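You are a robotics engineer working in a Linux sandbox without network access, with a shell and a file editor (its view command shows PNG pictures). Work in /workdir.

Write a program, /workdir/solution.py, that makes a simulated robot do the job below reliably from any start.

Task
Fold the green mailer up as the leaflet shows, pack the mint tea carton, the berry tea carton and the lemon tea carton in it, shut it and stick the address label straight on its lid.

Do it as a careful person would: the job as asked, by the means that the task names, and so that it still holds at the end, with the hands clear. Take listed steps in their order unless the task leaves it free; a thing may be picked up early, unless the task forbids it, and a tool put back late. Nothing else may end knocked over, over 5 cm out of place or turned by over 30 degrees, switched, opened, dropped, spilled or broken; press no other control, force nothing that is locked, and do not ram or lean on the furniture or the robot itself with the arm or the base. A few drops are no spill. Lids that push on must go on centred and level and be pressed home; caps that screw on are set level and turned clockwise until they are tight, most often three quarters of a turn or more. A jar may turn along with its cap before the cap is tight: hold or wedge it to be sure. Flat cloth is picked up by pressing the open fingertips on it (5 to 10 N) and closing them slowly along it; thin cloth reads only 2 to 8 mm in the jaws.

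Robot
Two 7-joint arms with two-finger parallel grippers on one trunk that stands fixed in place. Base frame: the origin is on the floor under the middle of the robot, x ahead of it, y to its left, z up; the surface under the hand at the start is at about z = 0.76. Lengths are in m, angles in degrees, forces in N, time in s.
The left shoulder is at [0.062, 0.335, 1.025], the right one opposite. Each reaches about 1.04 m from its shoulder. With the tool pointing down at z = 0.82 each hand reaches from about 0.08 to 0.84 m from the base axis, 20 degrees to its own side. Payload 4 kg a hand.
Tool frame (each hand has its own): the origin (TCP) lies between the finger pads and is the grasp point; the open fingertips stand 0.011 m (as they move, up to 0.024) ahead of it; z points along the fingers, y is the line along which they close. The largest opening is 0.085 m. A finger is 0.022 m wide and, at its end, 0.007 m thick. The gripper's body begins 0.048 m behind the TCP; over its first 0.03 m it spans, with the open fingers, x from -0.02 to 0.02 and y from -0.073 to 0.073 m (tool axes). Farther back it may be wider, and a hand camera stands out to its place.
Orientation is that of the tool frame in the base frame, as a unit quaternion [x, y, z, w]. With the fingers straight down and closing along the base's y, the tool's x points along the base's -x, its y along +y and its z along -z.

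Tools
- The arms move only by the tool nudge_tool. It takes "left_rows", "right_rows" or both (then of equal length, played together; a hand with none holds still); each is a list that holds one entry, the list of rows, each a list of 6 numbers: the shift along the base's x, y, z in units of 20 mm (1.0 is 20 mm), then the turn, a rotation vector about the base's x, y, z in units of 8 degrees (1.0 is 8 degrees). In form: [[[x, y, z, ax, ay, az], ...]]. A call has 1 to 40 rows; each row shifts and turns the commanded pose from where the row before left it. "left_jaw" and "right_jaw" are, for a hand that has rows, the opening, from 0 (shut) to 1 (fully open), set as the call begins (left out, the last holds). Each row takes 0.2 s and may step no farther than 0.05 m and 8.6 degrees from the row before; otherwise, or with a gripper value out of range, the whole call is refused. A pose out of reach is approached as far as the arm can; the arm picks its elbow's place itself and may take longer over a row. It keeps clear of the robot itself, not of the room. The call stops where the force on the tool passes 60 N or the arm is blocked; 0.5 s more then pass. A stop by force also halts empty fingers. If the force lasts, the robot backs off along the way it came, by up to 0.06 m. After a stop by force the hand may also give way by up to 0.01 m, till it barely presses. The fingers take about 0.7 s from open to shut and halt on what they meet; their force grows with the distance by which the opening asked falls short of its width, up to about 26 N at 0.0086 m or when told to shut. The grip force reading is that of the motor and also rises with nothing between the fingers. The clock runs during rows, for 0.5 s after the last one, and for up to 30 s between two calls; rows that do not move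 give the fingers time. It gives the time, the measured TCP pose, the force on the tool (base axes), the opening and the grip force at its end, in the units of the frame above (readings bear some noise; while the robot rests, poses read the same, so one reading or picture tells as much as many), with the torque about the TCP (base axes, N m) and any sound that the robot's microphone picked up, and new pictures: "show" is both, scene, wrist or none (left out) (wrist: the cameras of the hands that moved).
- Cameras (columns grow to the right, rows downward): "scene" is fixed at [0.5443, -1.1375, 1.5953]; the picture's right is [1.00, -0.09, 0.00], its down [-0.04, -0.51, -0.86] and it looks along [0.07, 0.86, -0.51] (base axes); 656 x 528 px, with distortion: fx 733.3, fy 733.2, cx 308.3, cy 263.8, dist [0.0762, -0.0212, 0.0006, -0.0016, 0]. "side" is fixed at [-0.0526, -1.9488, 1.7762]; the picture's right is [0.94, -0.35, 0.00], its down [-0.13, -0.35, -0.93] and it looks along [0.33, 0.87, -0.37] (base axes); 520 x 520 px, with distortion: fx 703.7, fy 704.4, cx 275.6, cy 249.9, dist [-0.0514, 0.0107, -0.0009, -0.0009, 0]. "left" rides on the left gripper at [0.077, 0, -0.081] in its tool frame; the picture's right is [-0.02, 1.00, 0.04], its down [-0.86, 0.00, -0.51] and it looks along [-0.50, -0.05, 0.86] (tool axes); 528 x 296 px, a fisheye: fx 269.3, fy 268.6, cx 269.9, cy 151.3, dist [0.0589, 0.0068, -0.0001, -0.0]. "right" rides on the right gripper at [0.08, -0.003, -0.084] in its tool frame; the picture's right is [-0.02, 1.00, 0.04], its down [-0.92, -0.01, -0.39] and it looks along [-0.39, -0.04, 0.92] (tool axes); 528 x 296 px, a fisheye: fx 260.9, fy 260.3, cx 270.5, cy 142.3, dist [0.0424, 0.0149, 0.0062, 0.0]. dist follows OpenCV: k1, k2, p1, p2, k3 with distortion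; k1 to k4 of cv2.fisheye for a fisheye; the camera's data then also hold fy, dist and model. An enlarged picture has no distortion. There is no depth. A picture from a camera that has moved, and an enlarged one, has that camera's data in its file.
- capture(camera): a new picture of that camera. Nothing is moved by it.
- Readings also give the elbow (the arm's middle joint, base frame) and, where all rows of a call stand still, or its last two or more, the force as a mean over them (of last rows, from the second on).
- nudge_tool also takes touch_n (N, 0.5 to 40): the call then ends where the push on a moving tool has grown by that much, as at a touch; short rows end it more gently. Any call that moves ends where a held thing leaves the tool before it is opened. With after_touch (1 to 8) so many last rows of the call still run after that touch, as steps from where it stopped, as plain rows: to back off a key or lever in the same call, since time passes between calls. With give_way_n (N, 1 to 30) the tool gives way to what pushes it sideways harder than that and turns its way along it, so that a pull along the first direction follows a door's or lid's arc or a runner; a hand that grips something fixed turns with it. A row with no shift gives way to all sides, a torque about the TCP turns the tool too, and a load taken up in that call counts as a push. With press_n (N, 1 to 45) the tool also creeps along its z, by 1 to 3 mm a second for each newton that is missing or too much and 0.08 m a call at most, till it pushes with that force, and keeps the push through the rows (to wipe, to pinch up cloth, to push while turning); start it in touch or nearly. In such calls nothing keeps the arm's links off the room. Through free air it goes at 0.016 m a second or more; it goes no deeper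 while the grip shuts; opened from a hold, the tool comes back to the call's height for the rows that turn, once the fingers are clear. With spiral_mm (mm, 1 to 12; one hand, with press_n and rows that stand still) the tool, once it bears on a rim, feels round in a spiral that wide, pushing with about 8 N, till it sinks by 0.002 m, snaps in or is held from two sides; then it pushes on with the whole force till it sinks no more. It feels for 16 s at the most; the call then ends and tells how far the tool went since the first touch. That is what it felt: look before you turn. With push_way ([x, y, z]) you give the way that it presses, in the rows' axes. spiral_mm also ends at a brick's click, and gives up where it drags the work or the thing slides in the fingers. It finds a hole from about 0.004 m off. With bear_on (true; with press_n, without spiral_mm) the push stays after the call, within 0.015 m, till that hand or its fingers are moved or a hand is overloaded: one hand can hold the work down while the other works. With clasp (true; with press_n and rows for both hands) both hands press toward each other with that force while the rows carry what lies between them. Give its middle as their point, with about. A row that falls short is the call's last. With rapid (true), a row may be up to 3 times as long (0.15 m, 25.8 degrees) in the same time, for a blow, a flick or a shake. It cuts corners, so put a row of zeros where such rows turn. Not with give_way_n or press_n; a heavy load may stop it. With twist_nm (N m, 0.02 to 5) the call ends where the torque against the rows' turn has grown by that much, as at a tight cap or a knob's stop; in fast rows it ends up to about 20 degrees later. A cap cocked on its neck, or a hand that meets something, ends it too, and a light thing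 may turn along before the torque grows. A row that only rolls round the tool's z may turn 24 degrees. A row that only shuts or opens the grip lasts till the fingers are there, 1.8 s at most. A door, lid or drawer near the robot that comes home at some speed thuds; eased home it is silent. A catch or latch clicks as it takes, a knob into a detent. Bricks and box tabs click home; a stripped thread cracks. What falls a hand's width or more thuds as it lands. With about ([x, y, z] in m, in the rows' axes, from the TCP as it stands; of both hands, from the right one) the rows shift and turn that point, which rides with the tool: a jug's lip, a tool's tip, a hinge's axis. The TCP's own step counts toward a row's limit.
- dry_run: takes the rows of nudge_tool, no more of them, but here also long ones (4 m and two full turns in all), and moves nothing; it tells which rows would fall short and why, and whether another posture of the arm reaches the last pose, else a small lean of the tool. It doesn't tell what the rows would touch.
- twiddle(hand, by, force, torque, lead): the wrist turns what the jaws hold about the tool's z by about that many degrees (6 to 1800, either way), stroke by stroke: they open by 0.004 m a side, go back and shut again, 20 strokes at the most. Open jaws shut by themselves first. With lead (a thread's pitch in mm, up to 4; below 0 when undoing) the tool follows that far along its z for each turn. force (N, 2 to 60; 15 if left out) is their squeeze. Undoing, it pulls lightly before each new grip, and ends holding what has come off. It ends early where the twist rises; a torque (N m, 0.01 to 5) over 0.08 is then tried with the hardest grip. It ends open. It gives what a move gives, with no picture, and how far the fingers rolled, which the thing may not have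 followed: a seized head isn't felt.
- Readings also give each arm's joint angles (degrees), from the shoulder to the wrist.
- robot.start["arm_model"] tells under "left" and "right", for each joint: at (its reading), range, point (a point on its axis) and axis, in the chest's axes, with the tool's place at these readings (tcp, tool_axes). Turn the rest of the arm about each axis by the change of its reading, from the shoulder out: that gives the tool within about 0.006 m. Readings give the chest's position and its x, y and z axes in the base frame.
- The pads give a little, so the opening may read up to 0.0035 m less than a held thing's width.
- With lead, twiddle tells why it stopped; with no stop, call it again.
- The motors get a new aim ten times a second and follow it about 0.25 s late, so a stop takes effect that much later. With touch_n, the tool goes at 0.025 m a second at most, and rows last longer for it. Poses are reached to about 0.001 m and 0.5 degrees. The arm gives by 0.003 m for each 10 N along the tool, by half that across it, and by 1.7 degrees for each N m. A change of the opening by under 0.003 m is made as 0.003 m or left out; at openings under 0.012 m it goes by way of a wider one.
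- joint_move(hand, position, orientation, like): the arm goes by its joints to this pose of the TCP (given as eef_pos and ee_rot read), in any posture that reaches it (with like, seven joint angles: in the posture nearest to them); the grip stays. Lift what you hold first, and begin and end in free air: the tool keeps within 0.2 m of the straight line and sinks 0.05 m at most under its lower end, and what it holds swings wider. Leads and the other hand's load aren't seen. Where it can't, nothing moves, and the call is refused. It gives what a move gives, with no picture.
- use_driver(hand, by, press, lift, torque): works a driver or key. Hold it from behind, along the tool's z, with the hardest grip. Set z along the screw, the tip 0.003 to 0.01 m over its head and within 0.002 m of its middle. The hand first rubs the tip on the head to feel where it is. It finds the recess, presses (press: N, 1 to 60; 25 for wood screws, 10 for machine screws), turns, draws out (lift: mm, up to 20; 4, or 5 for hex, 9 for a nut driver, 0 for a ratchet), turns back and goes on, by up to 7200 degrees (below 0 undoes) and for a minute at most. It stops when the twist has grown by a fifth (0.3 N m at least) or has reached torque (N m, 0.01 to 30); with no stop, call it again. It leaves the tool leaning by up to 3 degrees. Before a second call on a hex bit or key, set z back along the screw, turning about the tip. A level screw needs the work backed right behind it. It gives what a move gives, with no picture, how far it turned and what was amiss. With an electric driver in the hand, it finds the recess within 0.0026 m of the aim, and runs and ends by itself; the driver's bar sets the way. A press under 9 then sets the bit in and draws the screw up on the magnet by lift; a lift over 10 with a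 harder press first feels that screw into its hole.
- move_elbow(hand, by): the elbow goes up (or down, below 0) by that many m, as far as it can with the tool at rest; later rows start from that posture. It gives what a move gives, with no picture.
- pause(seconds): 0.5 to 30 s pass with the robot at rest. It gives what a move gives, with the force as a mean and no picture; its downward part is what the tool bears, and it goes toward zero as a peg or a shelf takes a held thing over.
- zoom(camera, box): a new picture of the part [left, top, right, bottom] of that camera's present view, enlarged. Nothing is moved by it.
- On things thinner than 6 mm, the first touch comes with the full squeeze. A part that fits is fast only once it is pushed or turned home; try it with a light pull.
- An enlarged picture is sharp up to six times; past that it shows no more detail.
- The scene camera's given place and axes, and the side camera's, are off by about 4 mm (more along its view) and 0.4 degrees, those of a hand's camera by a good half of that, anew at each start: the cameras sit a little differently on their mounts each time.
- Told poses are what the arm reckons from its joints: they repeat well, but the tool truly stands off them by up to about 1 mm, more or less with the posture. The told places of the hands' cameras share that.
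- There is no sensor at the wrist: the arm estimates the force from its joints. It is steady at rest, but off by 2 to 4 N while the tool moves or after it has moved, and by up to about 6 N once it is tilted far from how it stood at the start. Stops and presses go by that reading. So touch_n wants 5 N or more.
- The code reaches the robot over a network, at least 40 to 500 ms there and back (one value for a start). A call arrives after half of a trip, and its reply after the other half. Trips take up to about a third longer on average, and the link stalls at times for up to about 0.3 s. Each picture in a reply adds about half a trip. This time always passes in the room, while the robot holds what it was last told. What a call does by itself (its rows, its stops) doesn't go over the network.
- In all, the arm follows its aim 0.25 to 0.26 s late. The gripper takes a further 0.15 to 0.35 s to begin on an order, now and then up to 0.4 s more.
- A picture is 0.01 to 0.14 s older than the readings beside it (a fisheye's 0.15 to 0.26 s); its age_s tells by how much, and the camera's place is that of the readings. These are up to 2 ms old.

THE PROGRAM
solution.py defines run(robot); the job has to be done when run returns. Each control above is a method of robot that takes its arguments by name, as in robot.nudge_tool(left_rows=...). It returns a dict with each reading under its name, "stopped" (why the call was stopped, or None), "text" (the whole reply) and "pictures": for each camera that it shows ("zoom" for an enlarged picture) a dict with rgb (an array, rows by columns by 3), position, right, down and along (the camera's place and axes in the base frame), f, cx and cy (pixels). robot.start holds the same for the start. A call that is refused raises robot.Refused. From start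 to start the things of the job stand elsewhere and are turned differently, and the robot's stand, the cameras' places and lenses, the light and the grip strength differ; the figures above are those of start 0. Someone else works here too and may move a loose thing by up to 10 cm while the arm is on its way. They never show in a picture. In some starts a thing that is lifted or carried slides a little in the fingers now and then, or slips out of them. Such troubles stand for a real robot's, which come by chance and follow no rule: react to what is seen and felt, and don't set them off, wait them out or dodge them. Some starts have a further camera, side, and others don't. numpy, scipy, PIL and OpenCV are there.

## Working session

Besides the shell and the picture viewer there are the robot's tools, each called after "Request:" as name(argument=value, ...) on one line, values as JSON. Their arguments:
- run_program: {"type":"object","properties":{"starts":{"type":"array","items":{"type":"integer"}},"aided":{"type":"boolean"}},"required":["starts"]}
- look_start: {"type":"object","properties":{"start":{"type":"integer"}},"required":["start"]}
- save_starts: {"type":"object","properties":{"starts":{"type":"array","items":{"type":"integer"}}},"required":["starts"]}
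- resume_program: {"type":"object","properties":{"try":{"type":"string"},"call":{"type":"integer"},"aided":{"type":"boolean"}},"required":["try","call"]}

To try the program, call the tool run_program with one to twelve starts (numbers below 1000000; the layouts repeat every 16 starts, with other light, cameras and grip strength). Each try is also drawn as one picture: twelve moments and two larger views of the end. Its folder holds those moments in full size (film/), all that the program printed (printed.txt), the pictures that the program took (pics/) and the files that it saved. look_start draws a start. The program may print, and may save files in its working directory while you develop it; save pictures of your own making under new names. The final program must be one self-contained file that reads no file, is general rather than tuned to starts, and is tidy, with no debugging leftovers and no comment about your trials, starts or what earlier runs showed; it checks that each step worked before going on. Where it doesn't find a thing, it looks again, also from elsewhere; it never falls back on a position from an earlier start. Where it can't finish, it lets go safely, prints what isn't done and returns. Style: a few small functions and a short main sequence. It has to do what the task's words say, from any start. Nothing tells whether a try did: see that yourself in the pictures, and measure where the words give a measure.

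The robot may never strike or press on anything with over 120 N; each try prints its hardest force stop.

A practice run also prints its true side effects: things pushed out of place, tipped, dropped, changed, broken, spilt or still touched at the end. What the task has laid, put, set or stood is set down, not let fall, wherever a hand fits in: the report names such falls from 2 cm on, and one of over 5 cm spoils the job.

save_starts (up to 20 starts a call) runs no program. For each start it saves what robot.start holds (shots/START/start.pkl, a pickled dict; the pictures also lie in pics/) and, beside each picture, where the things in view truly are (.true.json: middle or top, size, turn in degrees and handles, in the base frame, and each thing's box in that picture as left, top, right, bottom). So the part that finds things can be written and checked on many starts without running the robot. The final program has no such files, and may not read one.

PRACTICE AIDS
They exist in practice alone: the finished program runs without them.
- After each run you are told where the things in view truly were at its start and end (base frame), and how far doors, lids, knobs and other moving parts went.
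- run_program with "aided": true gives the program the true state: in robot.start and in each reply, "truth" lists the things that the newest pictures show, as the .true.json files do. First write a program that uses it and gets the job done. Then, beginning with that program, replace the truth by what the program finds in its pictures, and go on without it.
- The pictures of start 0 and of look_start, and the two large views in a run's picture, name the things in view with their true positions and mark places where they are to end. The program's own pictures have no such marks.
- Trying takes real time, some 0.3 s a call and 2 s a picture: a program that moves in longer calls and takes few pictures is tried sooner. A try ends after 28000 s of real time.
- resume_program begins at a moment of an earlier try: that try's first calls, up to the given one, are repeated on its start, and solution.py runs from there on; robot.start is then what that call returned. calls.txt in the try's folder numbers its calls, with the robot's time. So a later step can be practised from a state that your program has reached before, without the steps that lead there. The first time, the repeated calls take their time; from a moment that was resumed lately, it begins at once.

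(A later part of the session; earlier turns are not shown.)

View /workdir/pics/m0.png

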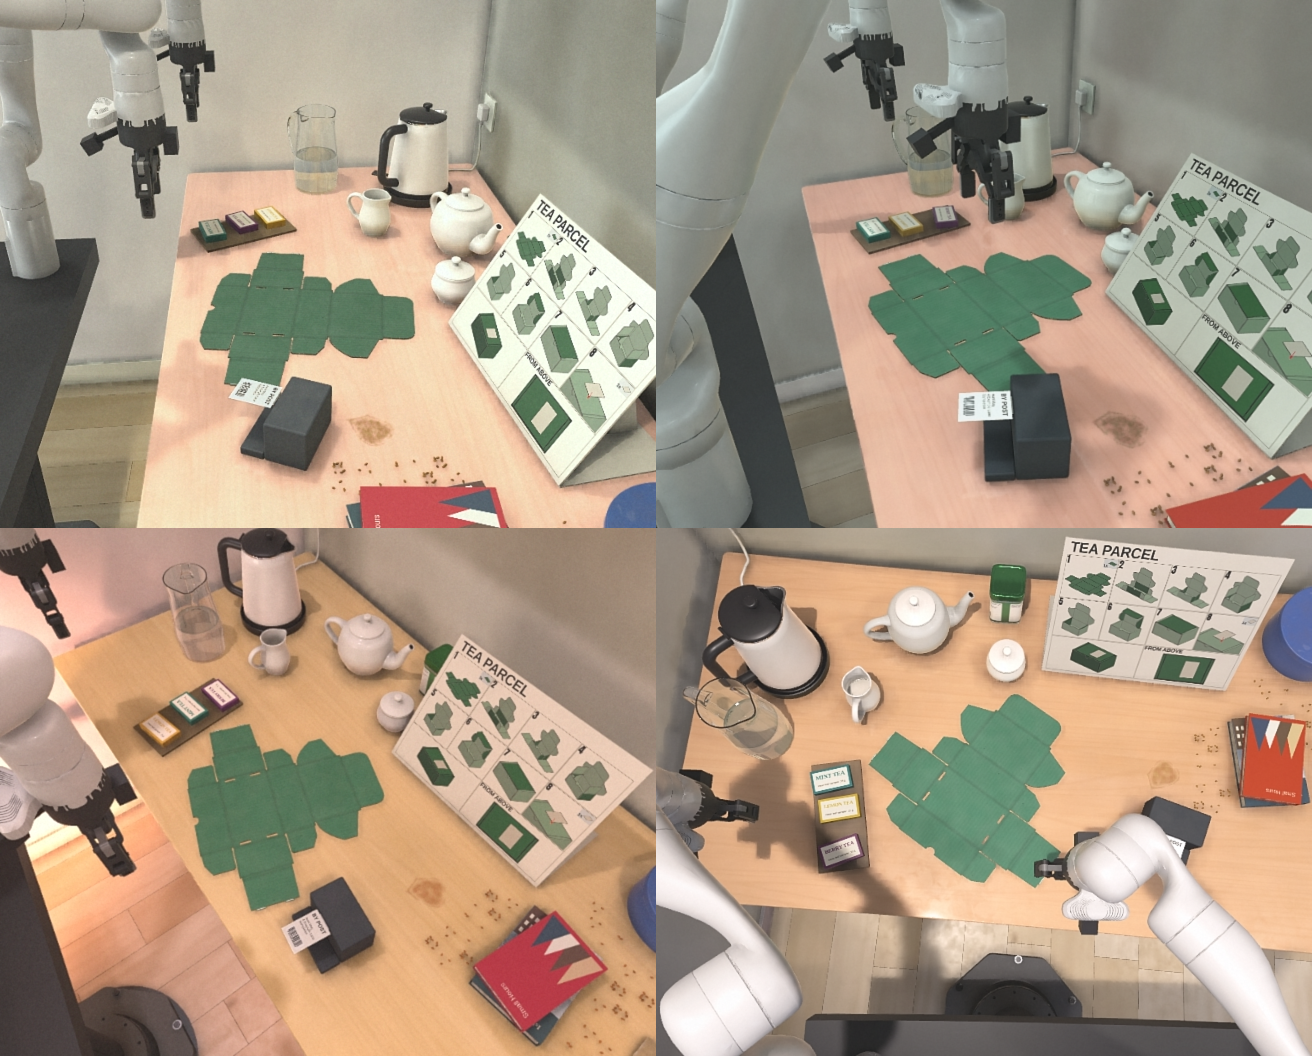

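View /workdir/pics/m1.png

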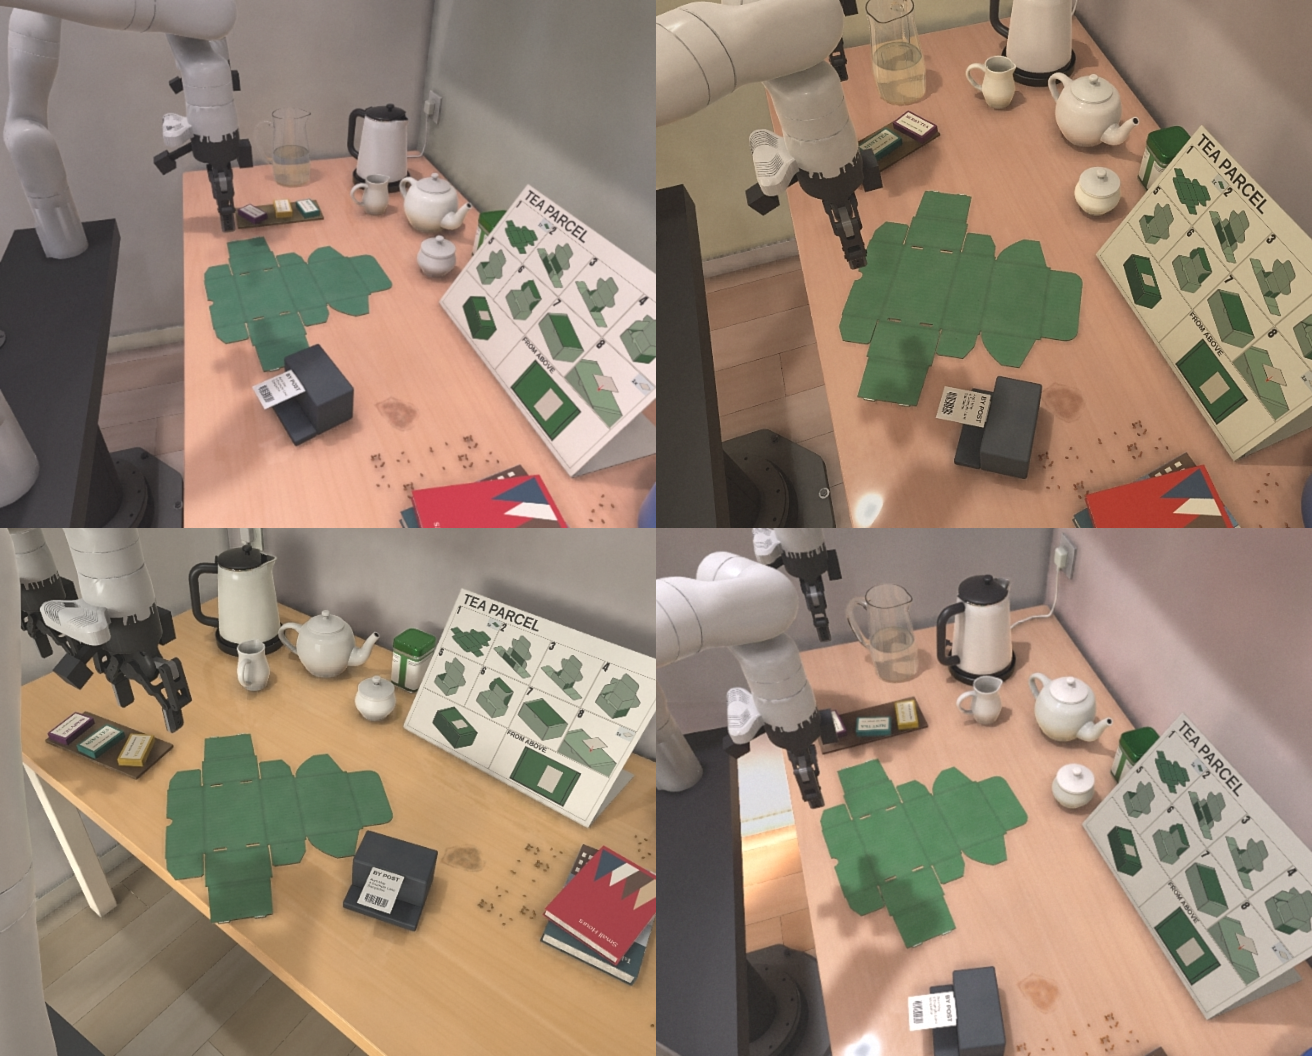

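View /workdir/pics/m2.png

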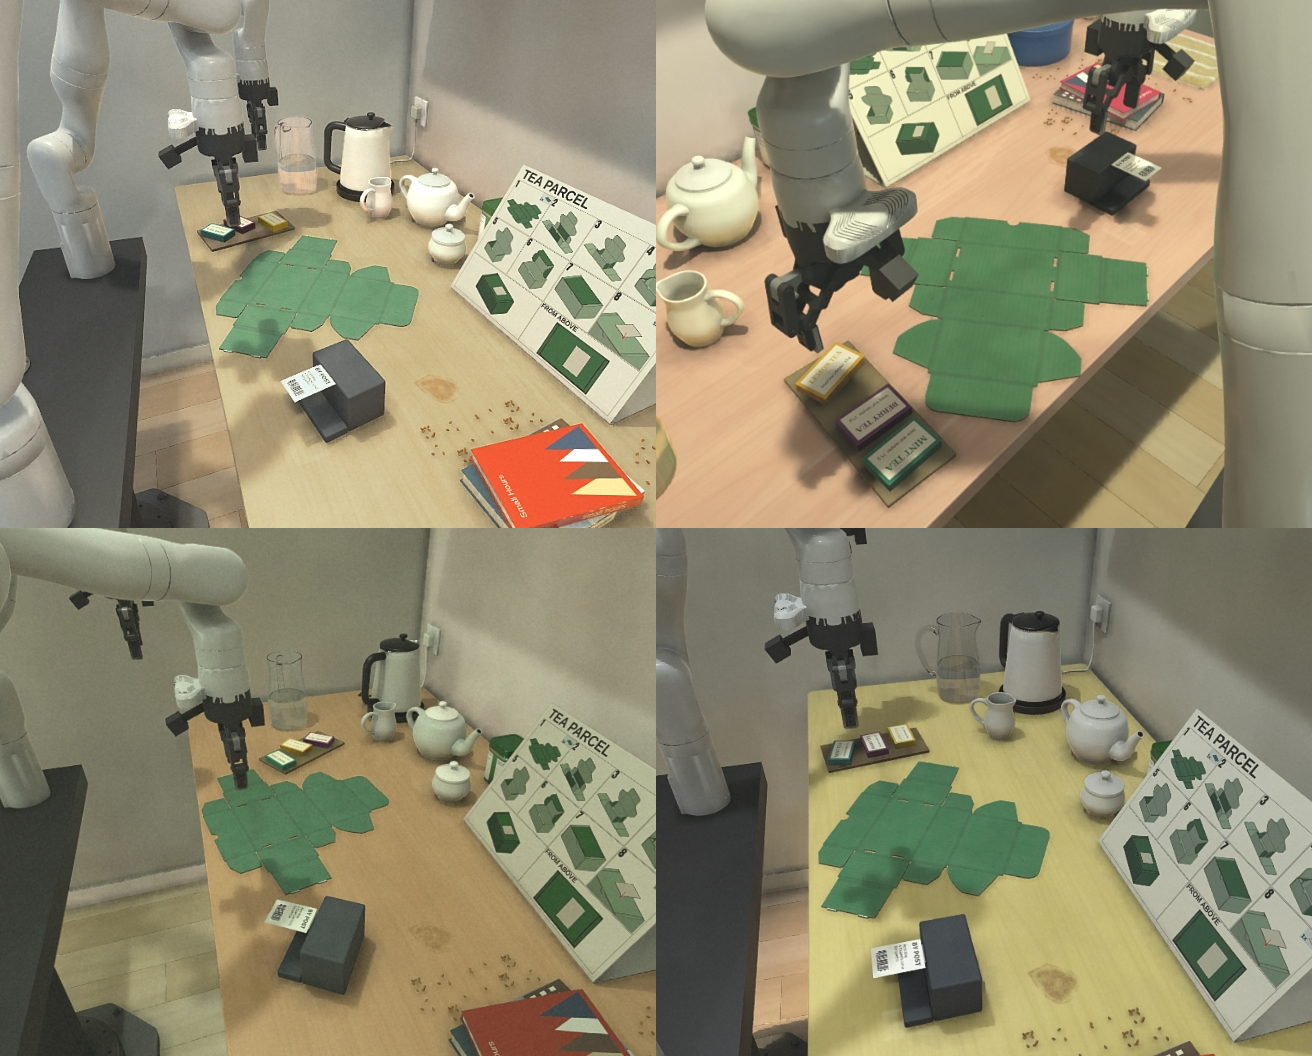

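View /workdir/pics/m3.png

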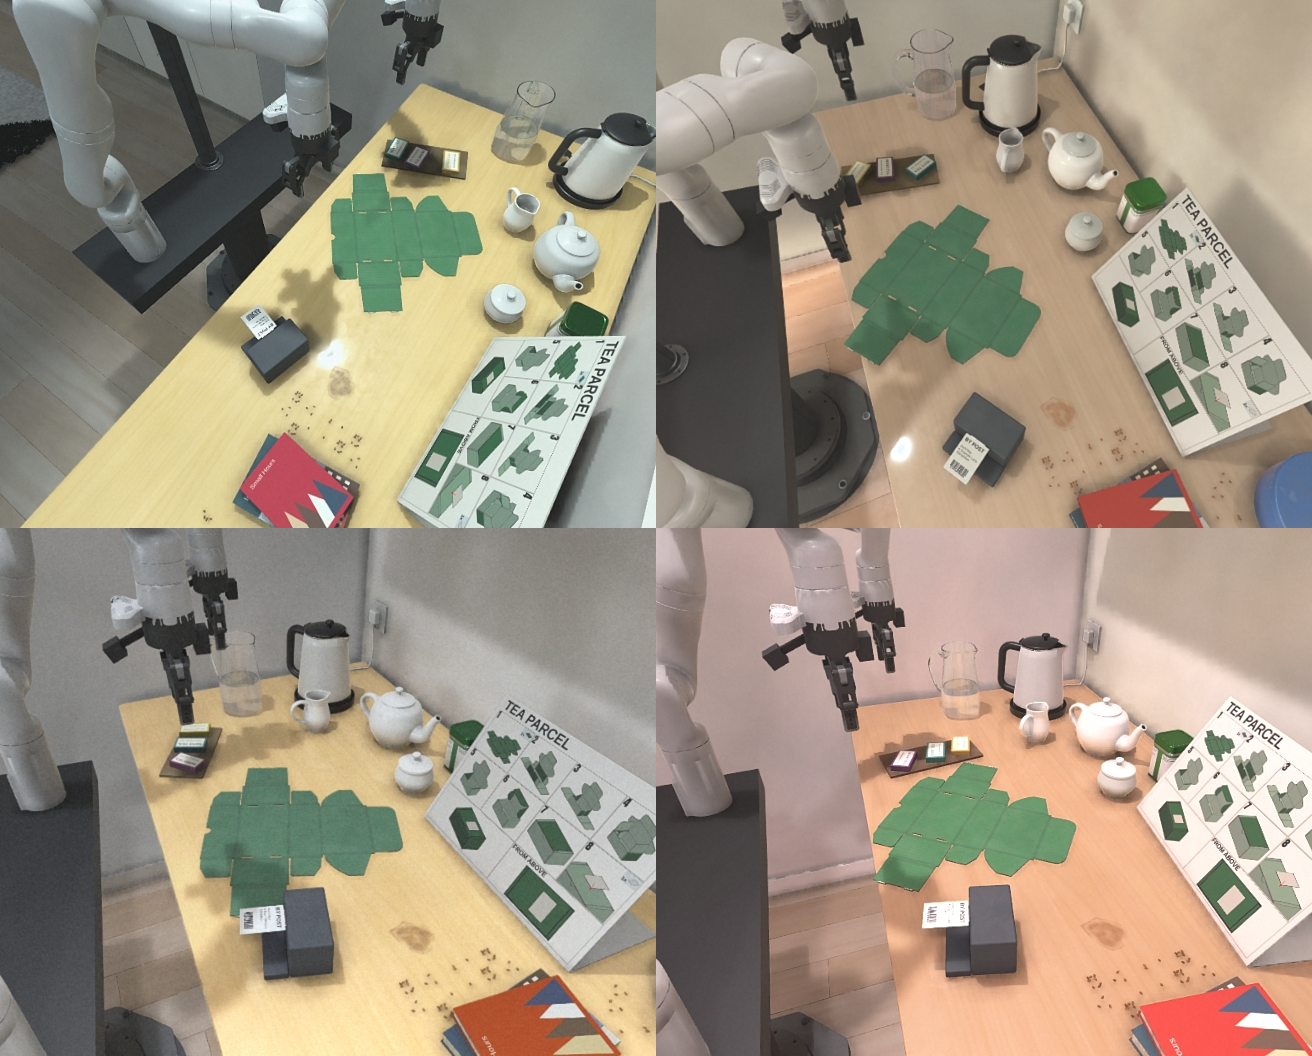

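```bash
cd /workdir; cat > solution.py <<'E'
import json, pickle
from PIL import Image
def run(robot):
    def z(name, box, cam='scene'):
        r=robot.zoom(camera=cam, box=box)
        p=r['pictures']['zoom']
        Image.fromarray(p['rgb']).save(name+'.png')
        pickle.dump(p,open(name+'.pkl','wb'))
        print(name,p['rgb'].shape, r['text'][:300])
        return r
    z('leaf',[380,0,650,170])
    z('leaf12',[395,20,505,75])
    z('leaf34',[505,25,625,90])
    z('leaf56',[395,65,505,120])
    z('leaf78',[495,75,605,135])
    z('leafend',[385,105,585,165])
    z('blank',[200,150,420,370])
    r=robot.capture(camera='scene')
    for t in r.get('truth',[]) if isinstance(r.get('truth'),list) else [r.get('truth')]: print(t)
    print([a for a in dir(robot) if not a.startswith('_')])
E
```

```text
(no output)
```

Request:
run_program(starts=[3], aided=true)

```text
start 3: the program ran to its end; ended at 6 s after 8 calls; force stops 0; side effects: none; picture: runs/002_start3/film.png
truly, at the start (base frame, m): green mailer middle [0.606, 0.152, 0.763], turned -126.0 degrees; mint tea carton middle [0.66, 0.441, 0.778], turned -76.0 degrees; green mailer inside top [0.609, 0.15, 0.765], turned -126.0 degrees; berry tea carton middle [0.504, 0.409, 0.778], turned -69.0 degrees; lemon tea carton middle [0.596, 0.42, 0.778], turned -79.0 degrees; address label middle [0.506, -0.268, 0.837], turned -110.0 degrees; green mailer right inner wall middle [0.492, -0.007, 0.763], turned to 0.0 degrees (shut 90.0, open 0.0); green mailer right wall top middle [0.513, 0.022, 0.763], turned to 0.0 degrees (shut 90.0, open 0.0); water jug middle [0.77, 0.617, 0.867], turned 70.0 degrees; tea carton board middle [0.584, 0.421, 0.766], turned -82.0 degrees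; green mailer right outer wall middle [0.535, 0.053, 0.763], turned to -0.0 degrees (shut 90.0, open 0.0); green mailer right front ear middle [0.472, 0.114, 0.763], turned to -0.0 degrees (shut 90.0, open 0.0); green mailer right back ear middle [0.613, 0.013, 0.763], turned to 0.0 degrees (shut 90.0, open 0.0); green mailer right lid wing middle [0.688, -0.032, 0.763], turned to 0.0 degrees (shut 90.0, open 0.0); label feeder middle [0.551, -0.284, 0.799], turned -110.0 degrees; green mailer left front ear middle [0.599, 0.291, 0.763], turned to -0.0 degrees (shut 90.0, open 0.0)
truly, at the end (base frame, m): green mailer middle [0.606, 0.152, 0.763], turned -126.0 degrees; mint tea carton middle [0.66, 0.441, 0.778], turned -76.0 degrees; green mailer inside top [0.609, 0.15, 0.765], turned -126.0 degrees; berry tea carton middle [0.504, 0.409, 0.778], turned -69.0 degrees; lemon tea carton middle [0.596, 0.42, 0.778], turned -79.0 degrees; address label middle [0.506, -0.268, 0.837], turned -110.0 degrees; green mailer right inner wall middle [0.492, -0.007, 0.763], turned to 0.0 degrees (shut 90.0, open 0.0); green mailer right wall top middle [0.513, 0.022, 0.763], turned to 0.0 degrees (shut 90.0, open 0.0); water jug middle [0.77, 0.617, 0.867], turned 70.0 degrees; tea carton board middle [0.584, 0.421, 0.766], turned -82.0 degrees; green mailer right outer wall middle [0.535, 0.053, 0.763], turned to -0.0 degrees (shut 90.0, open 0.0); green mailer right front ear middle [0.472, 0.114, 0.763], turned to -0.0 degrees (shut 90.0, open 0.0); green mailer right back ear middle [0.613, 0.013, 0.763], turned to 0.0 degrees (shut 90.0, open 0.0); green mailer right lid wing middle [0.688, -0.032, 0.763], turned to 0.0 degrees (shut 90.0, open 0.0); label feeder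 middle [0.551, -0.284, 0.799], turned -110.0 degrees; green mailer left front ear middle [0.599, 0.291, 0.763], turned to -0.0 degrees (shut 90.0, open 0.0)
truly, parts that move: green mailer right inner wall turns from 90 (shut) to 0 (open) degrees: 0 at the start, 0 to 0 on the way, 0 at the end; green mailer right wall top turns from 90 (shut) to 0 (open) degrees: 0 at the start, 0 to 0 on the way, 0 at the end; green mailer right outer wall turns from 90 (shut) to 0 (open) degrees: -0 at the start, -0 to -0 on the way, -0 at the end; green mailer right front ear turns from 90 (shut) to 0 (open) degrees: -0 at the start, -0 to -0 on the way, -0 at the end; green mailer right back ear turns from 90 (shut) to 0 (open) degrees: 0 at the start, 0 to 0 on the way, 0 at the end; green mailer right lid wing turns from 90 (shut) to 0 (open) degrees: 0 at the start, 0 to 0 on the way, 0 at the end; green mailer left front ear turns from 90 (shut) to 0 (open) degrees: -0 at the start, -0 to -0 on the way, -0 at the end
.609, 0.15, 0.765], 'size': [0.132, 0.081], 'yaw': -126.0}
{'name': 'berry tea carton', 'centre': [0.504, 0.409, 0.778], 'size': [0.085, 0.051, 0.017], 'yaw': -69.0, 'tilt': 0, 'foot_top_z': [0.769, 0.786]}
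{'name': 'lemon tea carton', 'centre': [0.596, 0.42, 0.778], 'size': [0.085, 0.051, 0.017], 'yaw': -79.0, 'tilt': 0, 'foot_top_z': [0.769, 0.786]}
{'name': 'address label', 'centre': [0.506, -0.268, 0.837], 'size': [0.05, 0.07, 0.0], 'yaw': -110.0, 'tilt': 0, 'foot_top_z': [0.837, 0.838]}
{'name': 'green mailer right inner wall', 'centre': [0.492, -0.007, 0.763], 'handles': [[0.477, -0.028, 0.763]], 'moves': 'turns', 'axis': [-0.81, 0.58, 0.0], 'pivot': [0.511, 0.02, 0.763], 'now': 0.0, 'shut_open': [90.0, 0.0]}
{'name': 'green mailer right wall top', 'centre': [0.513, 0.022, 0.763], 'moves': 'turns', 'axis': [-0.81, 0.58, 0.0], 'pivot': [0.515, 0.025, 0.763], 'now': 0.0, 'shut_open': [90.0, 0.0]}
{'name': 'water jug', 'centre': [0.77, 0.617, 0.867], 'size': [0.175, 0.119, 0.21], 'yaw': 70.0, 'tilt': 0, 'foot_top_z': [0.762, 0.972], 'handles': [[0.798, 0.692, 0.895]]}
{'name': 'tea carton board', 'centre': [0.584, 0.421, 0.766], 'size': [0.108, 0.241, 0.007], 'yaw': -82.0, 'tilt': 0, 'foot_top_z': [0.762, 0.769]}
{'name': 'green mailer right outer wall', 'centre': [0.535, 0.053, 0.763], 'moves': 'turns', 'axis': [-0.81, 0.58, 0.0], 'pivot': [0.555, 0.081, 0.763], 'now': -0.0, 'shut_open': [90.0, 0.0]}
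{'name': 'green mailer right front ear', 'centre': [0.472, 0.114, 0.763], 'handles': [[0.465, 0.097, 0.763]], 'moves': 'turns', 'axis': [-0.81, 0.58, 0.0], 'pivot': [0.485, 0.135, 0.763], 'now': -0.0, 'shut_open': [90.0, 0.0]}
{'name': 'green mailer right back ear', 'centre': [0.613, 0.013, 0.763], 'handles': [[0.599, 0.001, 0.763]], 'moves': 'turns', 'axis': [-0.81, 0.58, 0.0], 'pivot': [0.629, 0.032, 0.763], 'now': 0.0, 'shut_open': [90.0, 0.0]}
{'name': 'green mailer right lid wing', 'centre': [0.688, -0.032, 0.763], 'handles': [[0.681, -0.059, 0.763]], 'moves': 'turns', 'axis': [-0.81, 0.58, 0.0], 'pivot': [0.702, -0.011, 0.763], 'now': 0.0, 'shut_open': [90.0, 0.0]}
{'name': 'label feeder', 'centre': [0.551, -0.284, 0.799], 'size': [0.12, 0.118, 0.075], 'yaw': -110.0, 'tilt': 0, 'foot_top_z': [0.762, 0.837]}
{'name': 'green mailer left front ear', 'centre': [0.599, 0.291, 0.763], 'handles': [[0.613, 0.304, 0.763]], 'moves': 'turns', 'axis': [0.81, -0.58, 0.0], 'pivot': [0.583, 0.273, 0.763], 'now': -0.0, 'shut_open': [90.0, 0.0]}
['Refused', 'start']
```

```bash
cd /workdir; ls -R runs | head -50; head -30 runs/002_start3/printed.txt | cut -c1-250
```

```text
runs:
002_start3

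runs/002_start3:
blank.pkl
blank.png
calls.txt
film
film.png
leaf.pkl
leaf.png
leaf12.pkl
leaf12.png
leaf34.pkl
leaf34.png
leaf56.pkl
leaf56.png
leaf78.pkl
leaf78.png
leafend.pkl
leafend.png
pics
printed.txt
solution.py

runs/002_start3/film:
00_0s.png
01_0s.png
02_0s.png
03_5s.png
04_5s.png
05_5s.png
06_5s.png
07_5s.png
08_5s.png
09_6s.png
10_6s.png
11_6s.png

runs/002_start3/pics:
000_left.json
000_left.png
000_right.json
000_right.png
000_scene.json
000_scene.png
000_side.json
000_side.png
001_zoom.json
001_zoom.png
leaf (527, 656, 3) 2.50 times; it has an f, cx and cy of its own
leaf12 (527, 656, 3) 6.07 times; it has an f, cx and cy of its own
leaf34 (527, 656, 3) 5.68 times; it has an f, cx and cy of its own
leaf56 (527, 656, 3) 6.05 times; it has an f, cx and cy of its own
leaf78 (527, 656, 3) 6.16 times; it has an f, cx and cy of its own
leafend (527, 656, 3) 3.35 times; it has an f, cx and cy of its own
blank (527, 656, 3) 2.40 times; it has an f, cx and cy of its own
{'name': 'green mailer', 'centre': [0.606, 0.152, 0.763], 'size': [0.176, 0.108, 0.003], 'yaw': -126.0, 'tilt': 0, 'foot_top_z': [0.762, 0.765]}
{'name': 'mint tea carton', 'centre': [0.66, 0.441, 0.778], 'size': [0.085, 0.051, 0.017], 'yaw': -76.0, 'tilt': 0, 'foot_top_z': [0.769, 0.786]}
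{'name': 'green mailer inside', 'top': [0.609, 0.15, 0.765], 'size': [0.132, 0.081], 'yaw': -126.0}
{'name': 'berry tea carton', 'centre': [0.504, 0.409, 0.778], 'size': [0.085, 0.051, 0.017], 'yaw': -69.0, 'tilt': 0, 'foot_top_z': [0.769, 0.786]}
{'name': 'lemon tea carton', 'centre': [0.596, 0.42, 0.778], 'size': [0.085, 0.051, 0.017], 'yaw': -79.0, 'tilt': 0, 'foot_top_z': [0.769, 0.786]}
{'name': 'address label', 'centre': [0.506, -0.268, 0.837], 'size': [0.05, 0.07, 0.0], 'yaw': -110.0, 'tilt': 0, 'foot_top_z': [0.837, 0.838]}
{'name': 'green mailer right inner wall', 'centre': [0.492, -0.007, 0.763], 'handles': [[0.477, -0.028, 0.763]], 'moves': 'turns', 'axis': [-0.81, 0.58, 0.0], 'pivot': [0.511, 0.02, 0.763], 'now': 0.0, 'shut_open': [90.0, 0.0]}
{'name': 'green mailer right wall top', 'centre': [0.513, 0.022, 0.763], 'moves': 'turns', 'axis': [-0.81, 0.58, 0.0], 'pivot': [0.515, 0.025, 0.763], 'now': 0.0, 'shut_open': [90.0, 0.0]}
{'name': 'water jug', 'centre': [0.77, 0.617, 0.867], 'size': [0.175, 0.119, 0.21], 'yaw': 70.0, 'tilt': 0, 'foot_top_z': [0.762, 0.972], 'handles': [[0.798, 0.692, 0.895]]}
{'name': 'tea carton board', 'centre': [0.584, 0.421, 0.766], 'size': [0.108, 0.241, 0.007], 'yaw': -82.0, 'tilt': 0, 'foot_top_z': [0.762, 0.769]}
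{'name': 'green mailer right outer wall', 'centre': [0.535, 0.053, 0.763], 'moves': 'turns', 'axis': [-0.81, 0.58, 0.0], 'pivot': [0.555, 0.081, 0.763], 'now': -0.0, 'shut_open': [90.0, 0.0]}
{'name': 'green mailer right front ear', 'centre': [0.472, 0.114, 0.763], 'handles': [[0.465, 0.097, 0.763]], 'moves': 'turns', 'axis': [-0.81, 0.58, 0.0], 'pivot': [0.485, 0.135, 0.763], 'now': -0.0, 'shut_open': [90.0, 0.0]}
{'name': 'green mailer right back ear', 'centre': [0.613, 0.013, 0.763], 'handles': [[0.599, 0.001, 0.763]], 'moves': 'turns', 'axis': [-0.81, 0.58, 0.0], 'pivot': [0.629, 0.032, 0.763], 'now': 0.0, 'shut_open': [90.0, 0.0]}
{'name': 'green mailer right lid wing', 'centre': [0.688, -0.032, 0.763], 'handles': [[0.681, -0.059, 0.763]], 'moves': 'turns', 'axis': [-0.81, 0.58, 0.0], 'pivot': [0.702, -0.011, 0.763], 'now': 0.0, 'shut_open': [90.0, 0.0]}
{'name': 'label feeder', 'centre': [0.551, -0.284, 0.799], 'size': [0.12, 0.118, 0.075], 'yaw': -110.0, 'tilt': 0, 'foot_top_z': [0.762, 0.837]}
{'name': 'green mailer left front ear', 'centre': [0.599, 0.291, 0.763], 'handles': [[0.613, 0.304, 0.763]], 'moves': 'turns', 'axis': [0.81, -0.58, 0.0], 'pivot': [0.583, 0.273, 0.763], 'now': -0.0, 'shut_open': [90.0, 0.0]}
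['Refused', 'start']
```

```bash
cd /workdir; cat > mont.py <<'E'
import sys
from PIL import Image
out=sys.argv[1]; cols=int(sys.argv[2]); sc=float(sys.argv[3]); ims=[Image.open(f).convert('RGB') for f in sys.argv[4:]]
ims=[i.resize((int(i.width*sc),int(i.height*sc)),Image.LANCZOS) for i in ims]
w=max(i.width for i in ims); h=max(i.height for i in ims)
W=Image.new('RGB',(w*cols,h*((len(ims)+cols-1)//cols)))
for k,i in enumerate(ims): W.paste(i,(w*(k%cols),h*(k//cols)))
W.save(out)
E
cd runs/002_start3; python3 ../../mont.py ../../pics/a.png 2 1 leaf12.png leaf34.png leaf56.png leaf78.png;  python3 ../../mont.py ../../pics/b.png 2 1 leafend.png blank.png
```

```text
(no output)
```

View /workdir/pics/a.png

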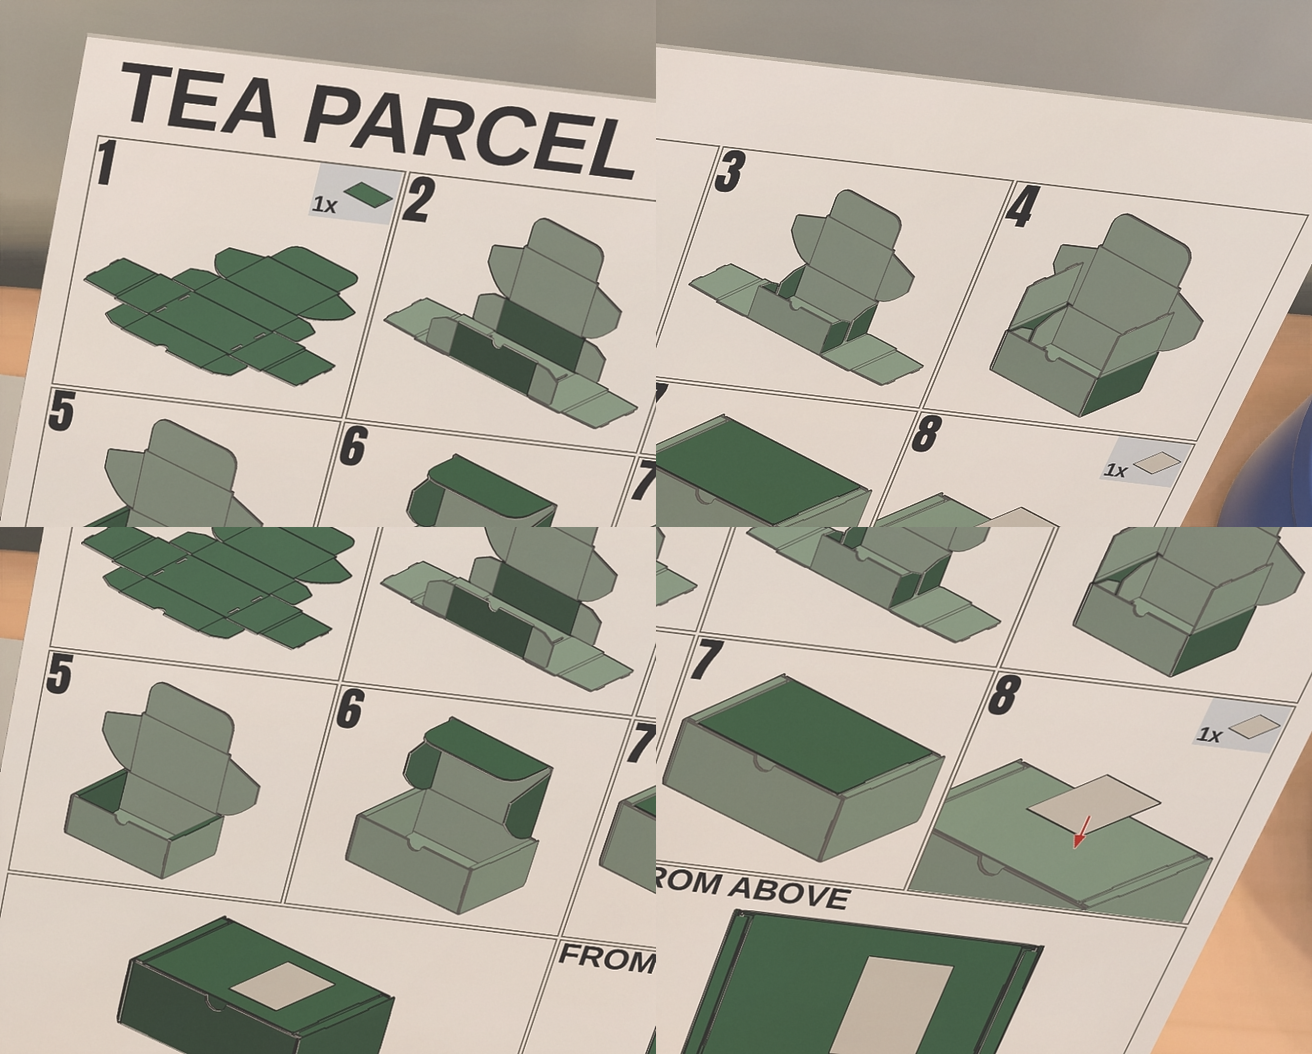

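View /workdir/pics/b.png

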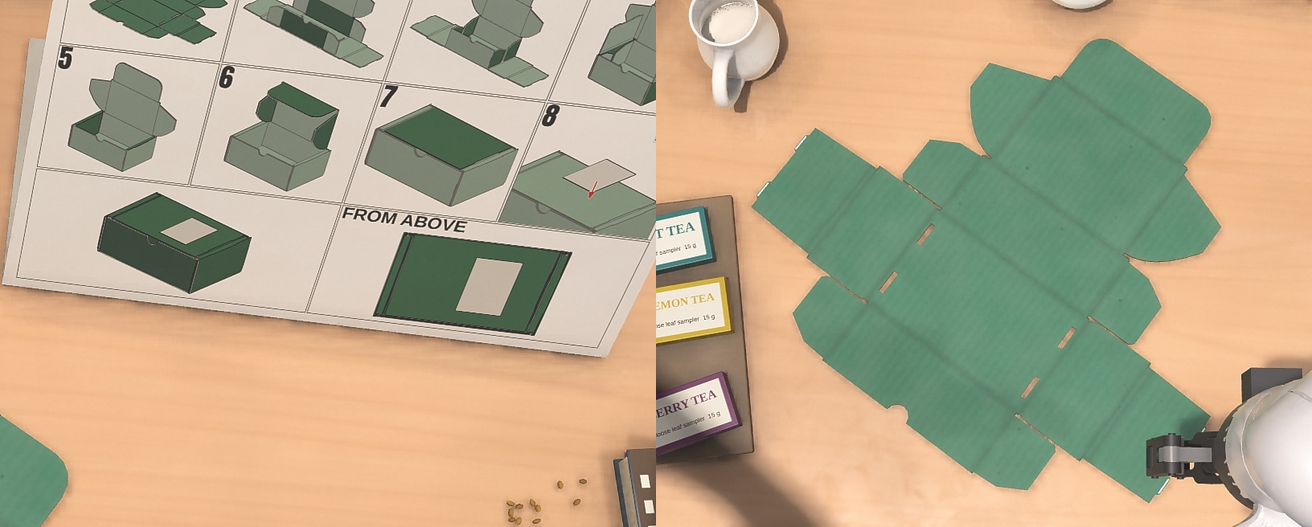

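```bash
cd /workdir; pip list 2>/dev/null | head -50; mkdir -p dev; cat > dev/cam.py <<'E'
import numpy as np, cv2
def project(pic, pts):
    pts=np.asarray(pts,float)
    d=pts-np.asarray(pic['position'])
    x,y,z=d@np.asarray(pic['right']),d@np.asarray(pic['down']),d@np.asarray(pic['along'])
    k=pic.get('dist'); model=pic.get('model')
    if model=='fisheye':
        r=np.hypot(x,y)+1e-12; t=np.arctan2(r,z)
        s=t*(1+k[0]*t**2+k[1]*t**4+k[2]*t**6+k[3]*t**8)/r
        a,b=x*s,y*s
    else:
        z=np.maximum(z,1e-6); a,b=x/z,y/z
        if k is not None and len(k):
            r2=a*a+b*b; g=1+k[0]*r2+k[1]*r2**2+k[4]*r2**3
            a,b=a*g+2*k[2]*a*b+k[3]*(r2+2*a*a), b*g+k[2]*(r2+2*b*b)+2*k[3]*a*b
    return np.stack([pic['f']*a+pic['cx'],pic.get('fy',pic['f'])*b+pic['cy']],-1)
def rect(pic,o,eu,ev,ur,vr,res):
    us=np.arange(ur[0],ur[1],res); vs=np.arange(vr[1],vr[0],-res)
    U,V=np.meshgrid(us,vs)
    P=np.asarray(o)+U[...,None]*np.asarray(eu)+V[...,None]*np.asarray(ev)
    px=project(pic,P).astype(np.float32)
    return cv2.remap(pic['rgb'],px[...,0],px[...,1],cv2.INTER_CUBIC)
def grid(im,ur,vr,res,step=0.01,lab=0.02):
    im=im.copy(); ov=im.copy()
    for u in np.arange(np.ceil(ur[0]/step),ur[1]/step)*step:
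        x=int(round((u-ur[0])/res)); cv2.line(ov,(x,0),(x,im.shape[0]),(255,255,255),1)
    for v in np.arange(np.ceil(vr[0]/step),vr[1]/step)*step:
        y=int(round((vr[1]-v)/res)); cv2.line(ov,(0,y),(im.shape[1],y),(255,255,255),1)
    im=cv2.addWeighted(im,.75,ov,.25,0)
    for u in np.arange(np.ceil(ur[0]/lab),ur[1]/lab)*lab:
        x=int(round((u-ur[0])/res)); cv2.putText(im,str(int(round(u*1000))),(x-8,12),0,.4,(255,0,0),1)
    for v in np.arange(np.ceil(vr[0]/lab),vr[1]/lab)*lab:
        y=int(round((vr[1]-v)/res)); cv2.putText(im,str(int(round(v*1000))),(0,y+4),0,.4,(255,0,0),1)
    return im
E
cat > dev/base.py <<'E'
import json, pickle, time
import numpy as np, cv2
from PIL import Image
from scipy.spatial.transform import Rotation as Rot
np.set_printoptions(precision=4,suppress=True,linewidth=200)
HANDS=('left','right')
def unit(v):
    v=np.asarray(v,float); return v/np.linalg.norm(v)
def frame(z,x):
    z=unit(z); x=np.asarray(x,float); x=unit(x-z*(x@z)); return np.column_stack([x,np.cross(z,x),z])
def rot(axis,deg): return Rot.from_rotvec(unit(axis)*np.radians(deg)).as_matrix()
class Bot:
    def __init__(s,robot):
        s.robot=robot; s.last=robot.start; s.n=0
        s.cmd={h:s.pose(h) for h in HANDS}
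    def pose(s,h): return np.array(s.last[h+'_eef_pos']),Rot.from_quat(s.last[h+'_ee_rot']).as_matrix()
    def force(s,h): return np.array(s.last[h+'_contact_force'])
    def move(s,step=0.03,turn=8,jaw={},**kw):
        paths={h:kw.pop(h) for h in HANDS if h in kw}
        n=max(len(p) for p in paths.values())
        rows={h:[] for h in paths}; cur={h:s.cmd[h] for h in paths}
        for i in range(n):
            d={}
            for h,p in paths.items():
                P,R=p[min(i,len(p)-1)]
                d[h]=(np.asarray(P)-cur[h][0],np.degrees(Rot.from_matrix(R@cur[h][1].T).as_rotvec())); cur[h]=(np.asarray(P,float),R)
            k=max(1,*[int(np.ceil(max(np.linalg.norm(a)/step,np.linalg.norm(b)/turn)-1e-6)) for a,b in d.values()])
            for h,(a,b) in d.items(): rows[h]+=[[*map(float,a/k/0.02),*map(float,b/k/8)]]*k
        N=len(next(iter(rows.values())))
        for i in range(0,N,40):
            a={h+'_rows':[rows[h][i:i+40]] for h in rows}
            if i==0: a.update({h+'_jaw':v for h,v in jaw.items()})
            s.last=s.robot.nudge_tool(**a,**kw)
            if s.last['stopped']:
                print('STOP',s.last['stopped'])
                for h in rows: s.cmd[h]=s.pose(h)
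                return s.last
        s.cmd.update(cur)
        return s.last
    def save(s,name,p):
        Image.fromarray(p['rgb']).save(name+'.png'); pickle.dump((p,{k:v for k,v in s.last.items() if k!='pictures'}),open(name+'.pkl','wb'))
    def snap(s,name,cam):
        r=s.robot.capture(camera=cam); s.save(name,r['pictures'][cam]); return r
    def zoomat(s,name,cam,P,size,pic=None):
        pic=pic or s.cams[cam]
        c=project(pic,P); h=size/2*pic['f']/np.linalg.norm(np.asarray(P)-pic['position'])
        H,W=pic['rgb'].shape[:2]; hw=h*W/H
        r=s.robot.zoom(camera=cam,box=[int(max(0,c[0]-hw)),int(max(0,c[1]-h)),int(min(W,c[0]+hw)),int(min(H,c[1]+h))]); s.save(name,r['pictures']['zoom']); return r
E
cat > dev/e1.py <<'E'
def run(robot):
    b=Bot(robot); b.cams=robot.start['pictures']
    sc=b.cams['scene']; print(sc['position'])
    D=frame([0,0,-1],[-1,0,0])
    t=time.time()
    r=b.move(right=[([0.35,-0.35,1.1],D)],left=[([0.35,0.5,1.1],D)]); print(r['text']); print(time.time()-t)
    print([k for k in r])
    c=np.array([0.606,0.152,0.765]); a=np.radians(-126); u=np.array([np.cos(a),np.sin(a),0]); v=np.array([-u[1],u[0],0])
    for n,(x,y) in dict(a=(0.13,0),b=(-0.13,0),c=(0,0.19),d=(0,-0.02)).items():
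        r=b.zoomat('bl'+n,'scene',c+x*u+y*v,0.26)
        print(n,[t['name'] for t in r['truth']])
        for t in r['truth']:
            if 'pivot' in t:
                f=lambda p:np.array([(np.array(p)-c)@u,(np.array(p)-c)@v,p[2]])
                print(t['name'],f(t['centre']),f(t['pivot']),t['shut_open'],[f(h) for h in t.get('handles',[])])
    P=np.array([0.45,0.1,1.05])
    w=unit(P-sc['position'])
    z=unit(np.cross(w,[1,0,0])); z*=np.sign(z[1])
    R=frame(z,-w)
    for j in (1,0.6,0.3,0):
        r=b.move(right=[(P,R)]*6,jaw={'right':j}); print(r['text'])
        b.zoomat('g%d'%(j*10),'scene',P-0.06*z,0.17)
    R=R@rot([0,0,1],-90)
    r=b.move(right=[(P,R)]); print(r['text'])
    b.zoomat('gs','scene',P-0.1*z,0.28)
E
cat dev/cam.py dev/base.py dev/e1.py > solution.py
```

```text
(no output)
```

Request:
run_program(starts=[3], aided=true)

```text
start 3: the program ran to its end; ended at 28 s after 15 calls; force stops 0; side effects: none; picture: runs/003_start3/film.png
truly, at the start (base frame, m): green mailer middle [0.606, 0.152, 0.763], turned -126.0 degrees; mint tea carton middle [0.66, 0.441, 0.778], turned -76.0 degrees; green mailer inside top [0.609, 0.15, 0.765], turned -126.0 degrees; berry tea carton middle [0.504, 0.409, 0.778], turned -69.0 degrees; lemon tea carton middle [0.596, 0.42, 0.778], turned -79.0 degrees; address label middle [0.506, -0.268, 0.837], turned -110.0 degrees; green mailer right inner wall middle [0.492, -0.007, 0.763], turned to 0.0 degrees (shut 90.0, open 0.0); green mailer right wall top middle [0.513, 0.022, 0.763], turned to 0.0 degrees (shut 90.0, open 0.0); water jug middle [0.77, 0.617, 0.867], turned 70.0 degrees; tea carton board middle [0.584, 0.421, 0.766], turned -82.0 degrees; green mailer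 right outer wall middle [0.535, 0.053, 0.763], turned to -0.0 degrees (shut 90.0, open 0.0); green mailer right front ear middle [0.472, 0.114, 0.763], turned to -0.0 degrees (shut 90.0, open 0.0); green mailer right back ear middle [0.613, 0.013, 0.763], turned to 0.0 degrees (shut 90.0, open 0.0); green mailer right lid wing middle [0.688, -0.032, 0.763], turned to 0.0 degrees (shut 90.0, open 0.0); label feeder middle [0.551, -0.284, 0.799], turned -110.0 degrees; green mailer left front ear middle [0.599, 0.291, 0.763], turned to -0.0 degrees (shut 90.0, open 0.0)
truly, at the end (base frame, m): green mailer middle [0.606, 0.152, 0.763], turned -126.0 degrees; mint tea carton middle [0.66, 0.441, 0.778], turned -76.0 degrees; green mailer inside top [0.609, 0.15, 0.765], turned -126.0 degrees; berry tea carton middle [0.504, 0.409, 0.778], turned -69.0 degrees; lemon tea carton middle [0.596, 0.42, 0.778], turned -79.0 degrees; address label middle [0.506, -0.268, 0.837], turned -110.0 degrees; green mailer right front ear middle [0.472, 0.114, 0.763], turned to -0.0 degrees (shut 90.0, open 0.0); green mailer right outer wall middle [0.535, 0.053, 0.763], turned to -0.0 degrees (shut 90.0, open 0.0); green mailer right wall top middle [0.513, 0.022, 0.763], turned to 0.0 degrees (shut 90.0, open 0.0); green mailer right inner wall middle [0.492, -0.007, 0.763], turned to 0.0 degrees (shut 90.0, open 0.0); green mailer front wall middle [0.535, 0.203, 0.763], turned to 0.0 degrees (shut 90.0, open 0.0); green mailer right back ear middle [0.613, 0.013, 0.763], turned to 0.0 degrees (shut 90.0, open 0.0); green mailer back wall middle [0.678, 0.101, 0.763], turned to -0.0 degrees (shut 90.0, open 0.0); green mailer left front ear middle [0.599, 0.291, 0.763], turned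 to -0.0 degrees (shut 90.0, open 0.0); green mailer right lid wing middle [0.688, -0.032, 0.763], turned to 0.0 degrees (shut 90.0, open 0.0); green mailer left outer wall middle [0.677, 0.252, 0.763], turned to -0.0 degrees (shut 90.0, open 0.0)
truly, parts that move: green mailer right inner wall turns from 90 (shut) to 0 (open) degrees: 0 at the start, 0 to 0 on the way, 0 at the end; green mailer right wall top turns from 90 (shut) to 0 (open) degrees: 0 at the start, 0 to 0 on the way, 0 at the end; green mailer right outer wall turns from 90 (shut) to 0 (open) degrees: -0 at the start, -0 to -0 on the way, -0 at the end; green mailer right front ear turns from 90 (shut) to 0 (open) degrees: -0 at the start, -0 to -0 on the way, -0 at the end; green mailer right back ear turns from 90 (shut) to 0 (open) degrees: 0 at the start, 0 to 0 on the way, 0 at the end; green mailer right lid wing turns from 90 (shut) to 0 (open) degrees: 0 at the start, 0 to 0 on the way, 0 at the end; green mailer left front ear turns from 90 (shut) to 0 (open) degrees: -0 at the start, -0 to -0 on the way, -0 at the end; green mailer front wall turns from 90 (shut) to 0 (open) degrees: 0 at the start, 0 to 0 on the way, 0 at the end

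clock: 20.1
left_eef_pos: [0.3504, 0.5001, 1.0996]
left_ee_rot: [0.0, 1.0, 0.0, 0.0]
left_contact_force: [-1.3, 0.9, -0.7]
left_mean force: [-1.31, 0.9, -0.57]
left_torque: [-0.17, -0.02, -0.03]
left_gripper_width: 0.0852
left_grasp_force: 0.1
left_joint angles: [12.2, 3.0, 45.9, 94.4, -2.2, 83.5, -146.1]
left_elbow: [0.0871, 0.3318, 1.4451]
right_eef_pos: [0.4505, 0.099, 1.051]
right_ee_rot: [0.49, 0.515, 0.508, -0.487]
right_contact_force: [0.4, -2.0, -0.7]
right_mean force: [0.4, -1.97, -0.71]
right_torque: [0.4, 0.45, 0.15]
right_gripper_width: 0.0252
right_grasp_force: 0.0
right_joint angles: [150.9, -80.9, 95.8, 115.8, -68.1, 9.5, 155.3]
right_elbow: [0.4278, -0.5208, 1.0982]
right joints allow a turn about the tool's z of: [340.0, -160.0]
chest position: [0.0002, -0.0, 1.0247]
chest axes: [[1.0, 0.0, 0.0], [0.0, 1.0, 0.0], [0.0, 0.0, 1.0]]
clock: 23.3
left_eef_pos: [0.3504, 0.5001, 1.0996]
left_ee_rot: [0.0, 1.0, 0.0, 0.0]
left_contact_force: [-1.3, 0.9, -0.6]
left_mean force: [-1.32, 0.94, -0.58]
left_torque: [-0.16, -0.01, -0.02]
left_gripper_width: 0.0852
left_grasp_force: 0.0
left_joint angles: [12.2, 3.0, 45.9, 94.4, -2.2, 83.5, -146.1]
left_elbow: [0.0871, 0.3318, 1.4451]
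right_eef_pos: [0.4505, 0.099, 1.051]
right_ee_rot: [0.491, 0.514, 0.508, -0.486]
right_contact_force: [0.4, -1.9, -0.7]
right_mean force: [0.41, -1.95, -0.71]
right_torque: [0.39, 0.46, 0.15]
right_gripper_width: 0.0
right_grasp_force: 21.4
right_joint angles: [150.9, -80.9, 95.8, 115.8, -68.1, 9.5, 155.3]
right_elbow: [0.4278, -0.5208, 1.0982]
right joints allow a turn about the tool's z of: [340.0, -160.0]
chest position: [0.0002, -0.0, 1.0247]
chest axes: [[1.0, 0.0, 0.0], [0.0, 1.0, 0.0], [0.0, 0.0, 1.0]]
clock: 27.4
left_eef_pos: [0.3503, 0.5001, 1.0996]
left_ee_rot: [0.0, 1.0, 0.0, 0.0]
left_contact_force: [-1.3, 1.1, -0.5]
left_torque: [-0.2, -0.02, -0.02]
left_gripper_width: 0.0852
left_grasp_force: 0.0
left_joint angles: [12.2, 3.0, 45.9, 94.4, -2.2, 83.5, -146.1]
left_elbow: [0.0871, 0.3318, 1.4451]
right_eef_pos: [0.4503, 0.0988, 1.0506]
right_ee_rot: [-0.015, 0.71, 0.704, 0.015]
right_contact_force: [-0.2, -0.7, 0.9]
right_torque: [0.2, 0.21, 0.24]
right_gripper_width: 0.0
right_grasp_force: 21.3
right_joint angles: [150.9, -88.9, 88.0, 115.9, 28.5, 3.7, 152.0]
right_elbow: [0.4329, -0.524, 1.039]
right joints allow a turn about the tool's z of: [360.0, -70.0]
chest position: [0.0002, -0.0, 1.0247]
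chest axes: [[1.0, 0.0, 0.0], [0.0, 1.0, 0.0], [0.0, 0.0, 1.0]]
```

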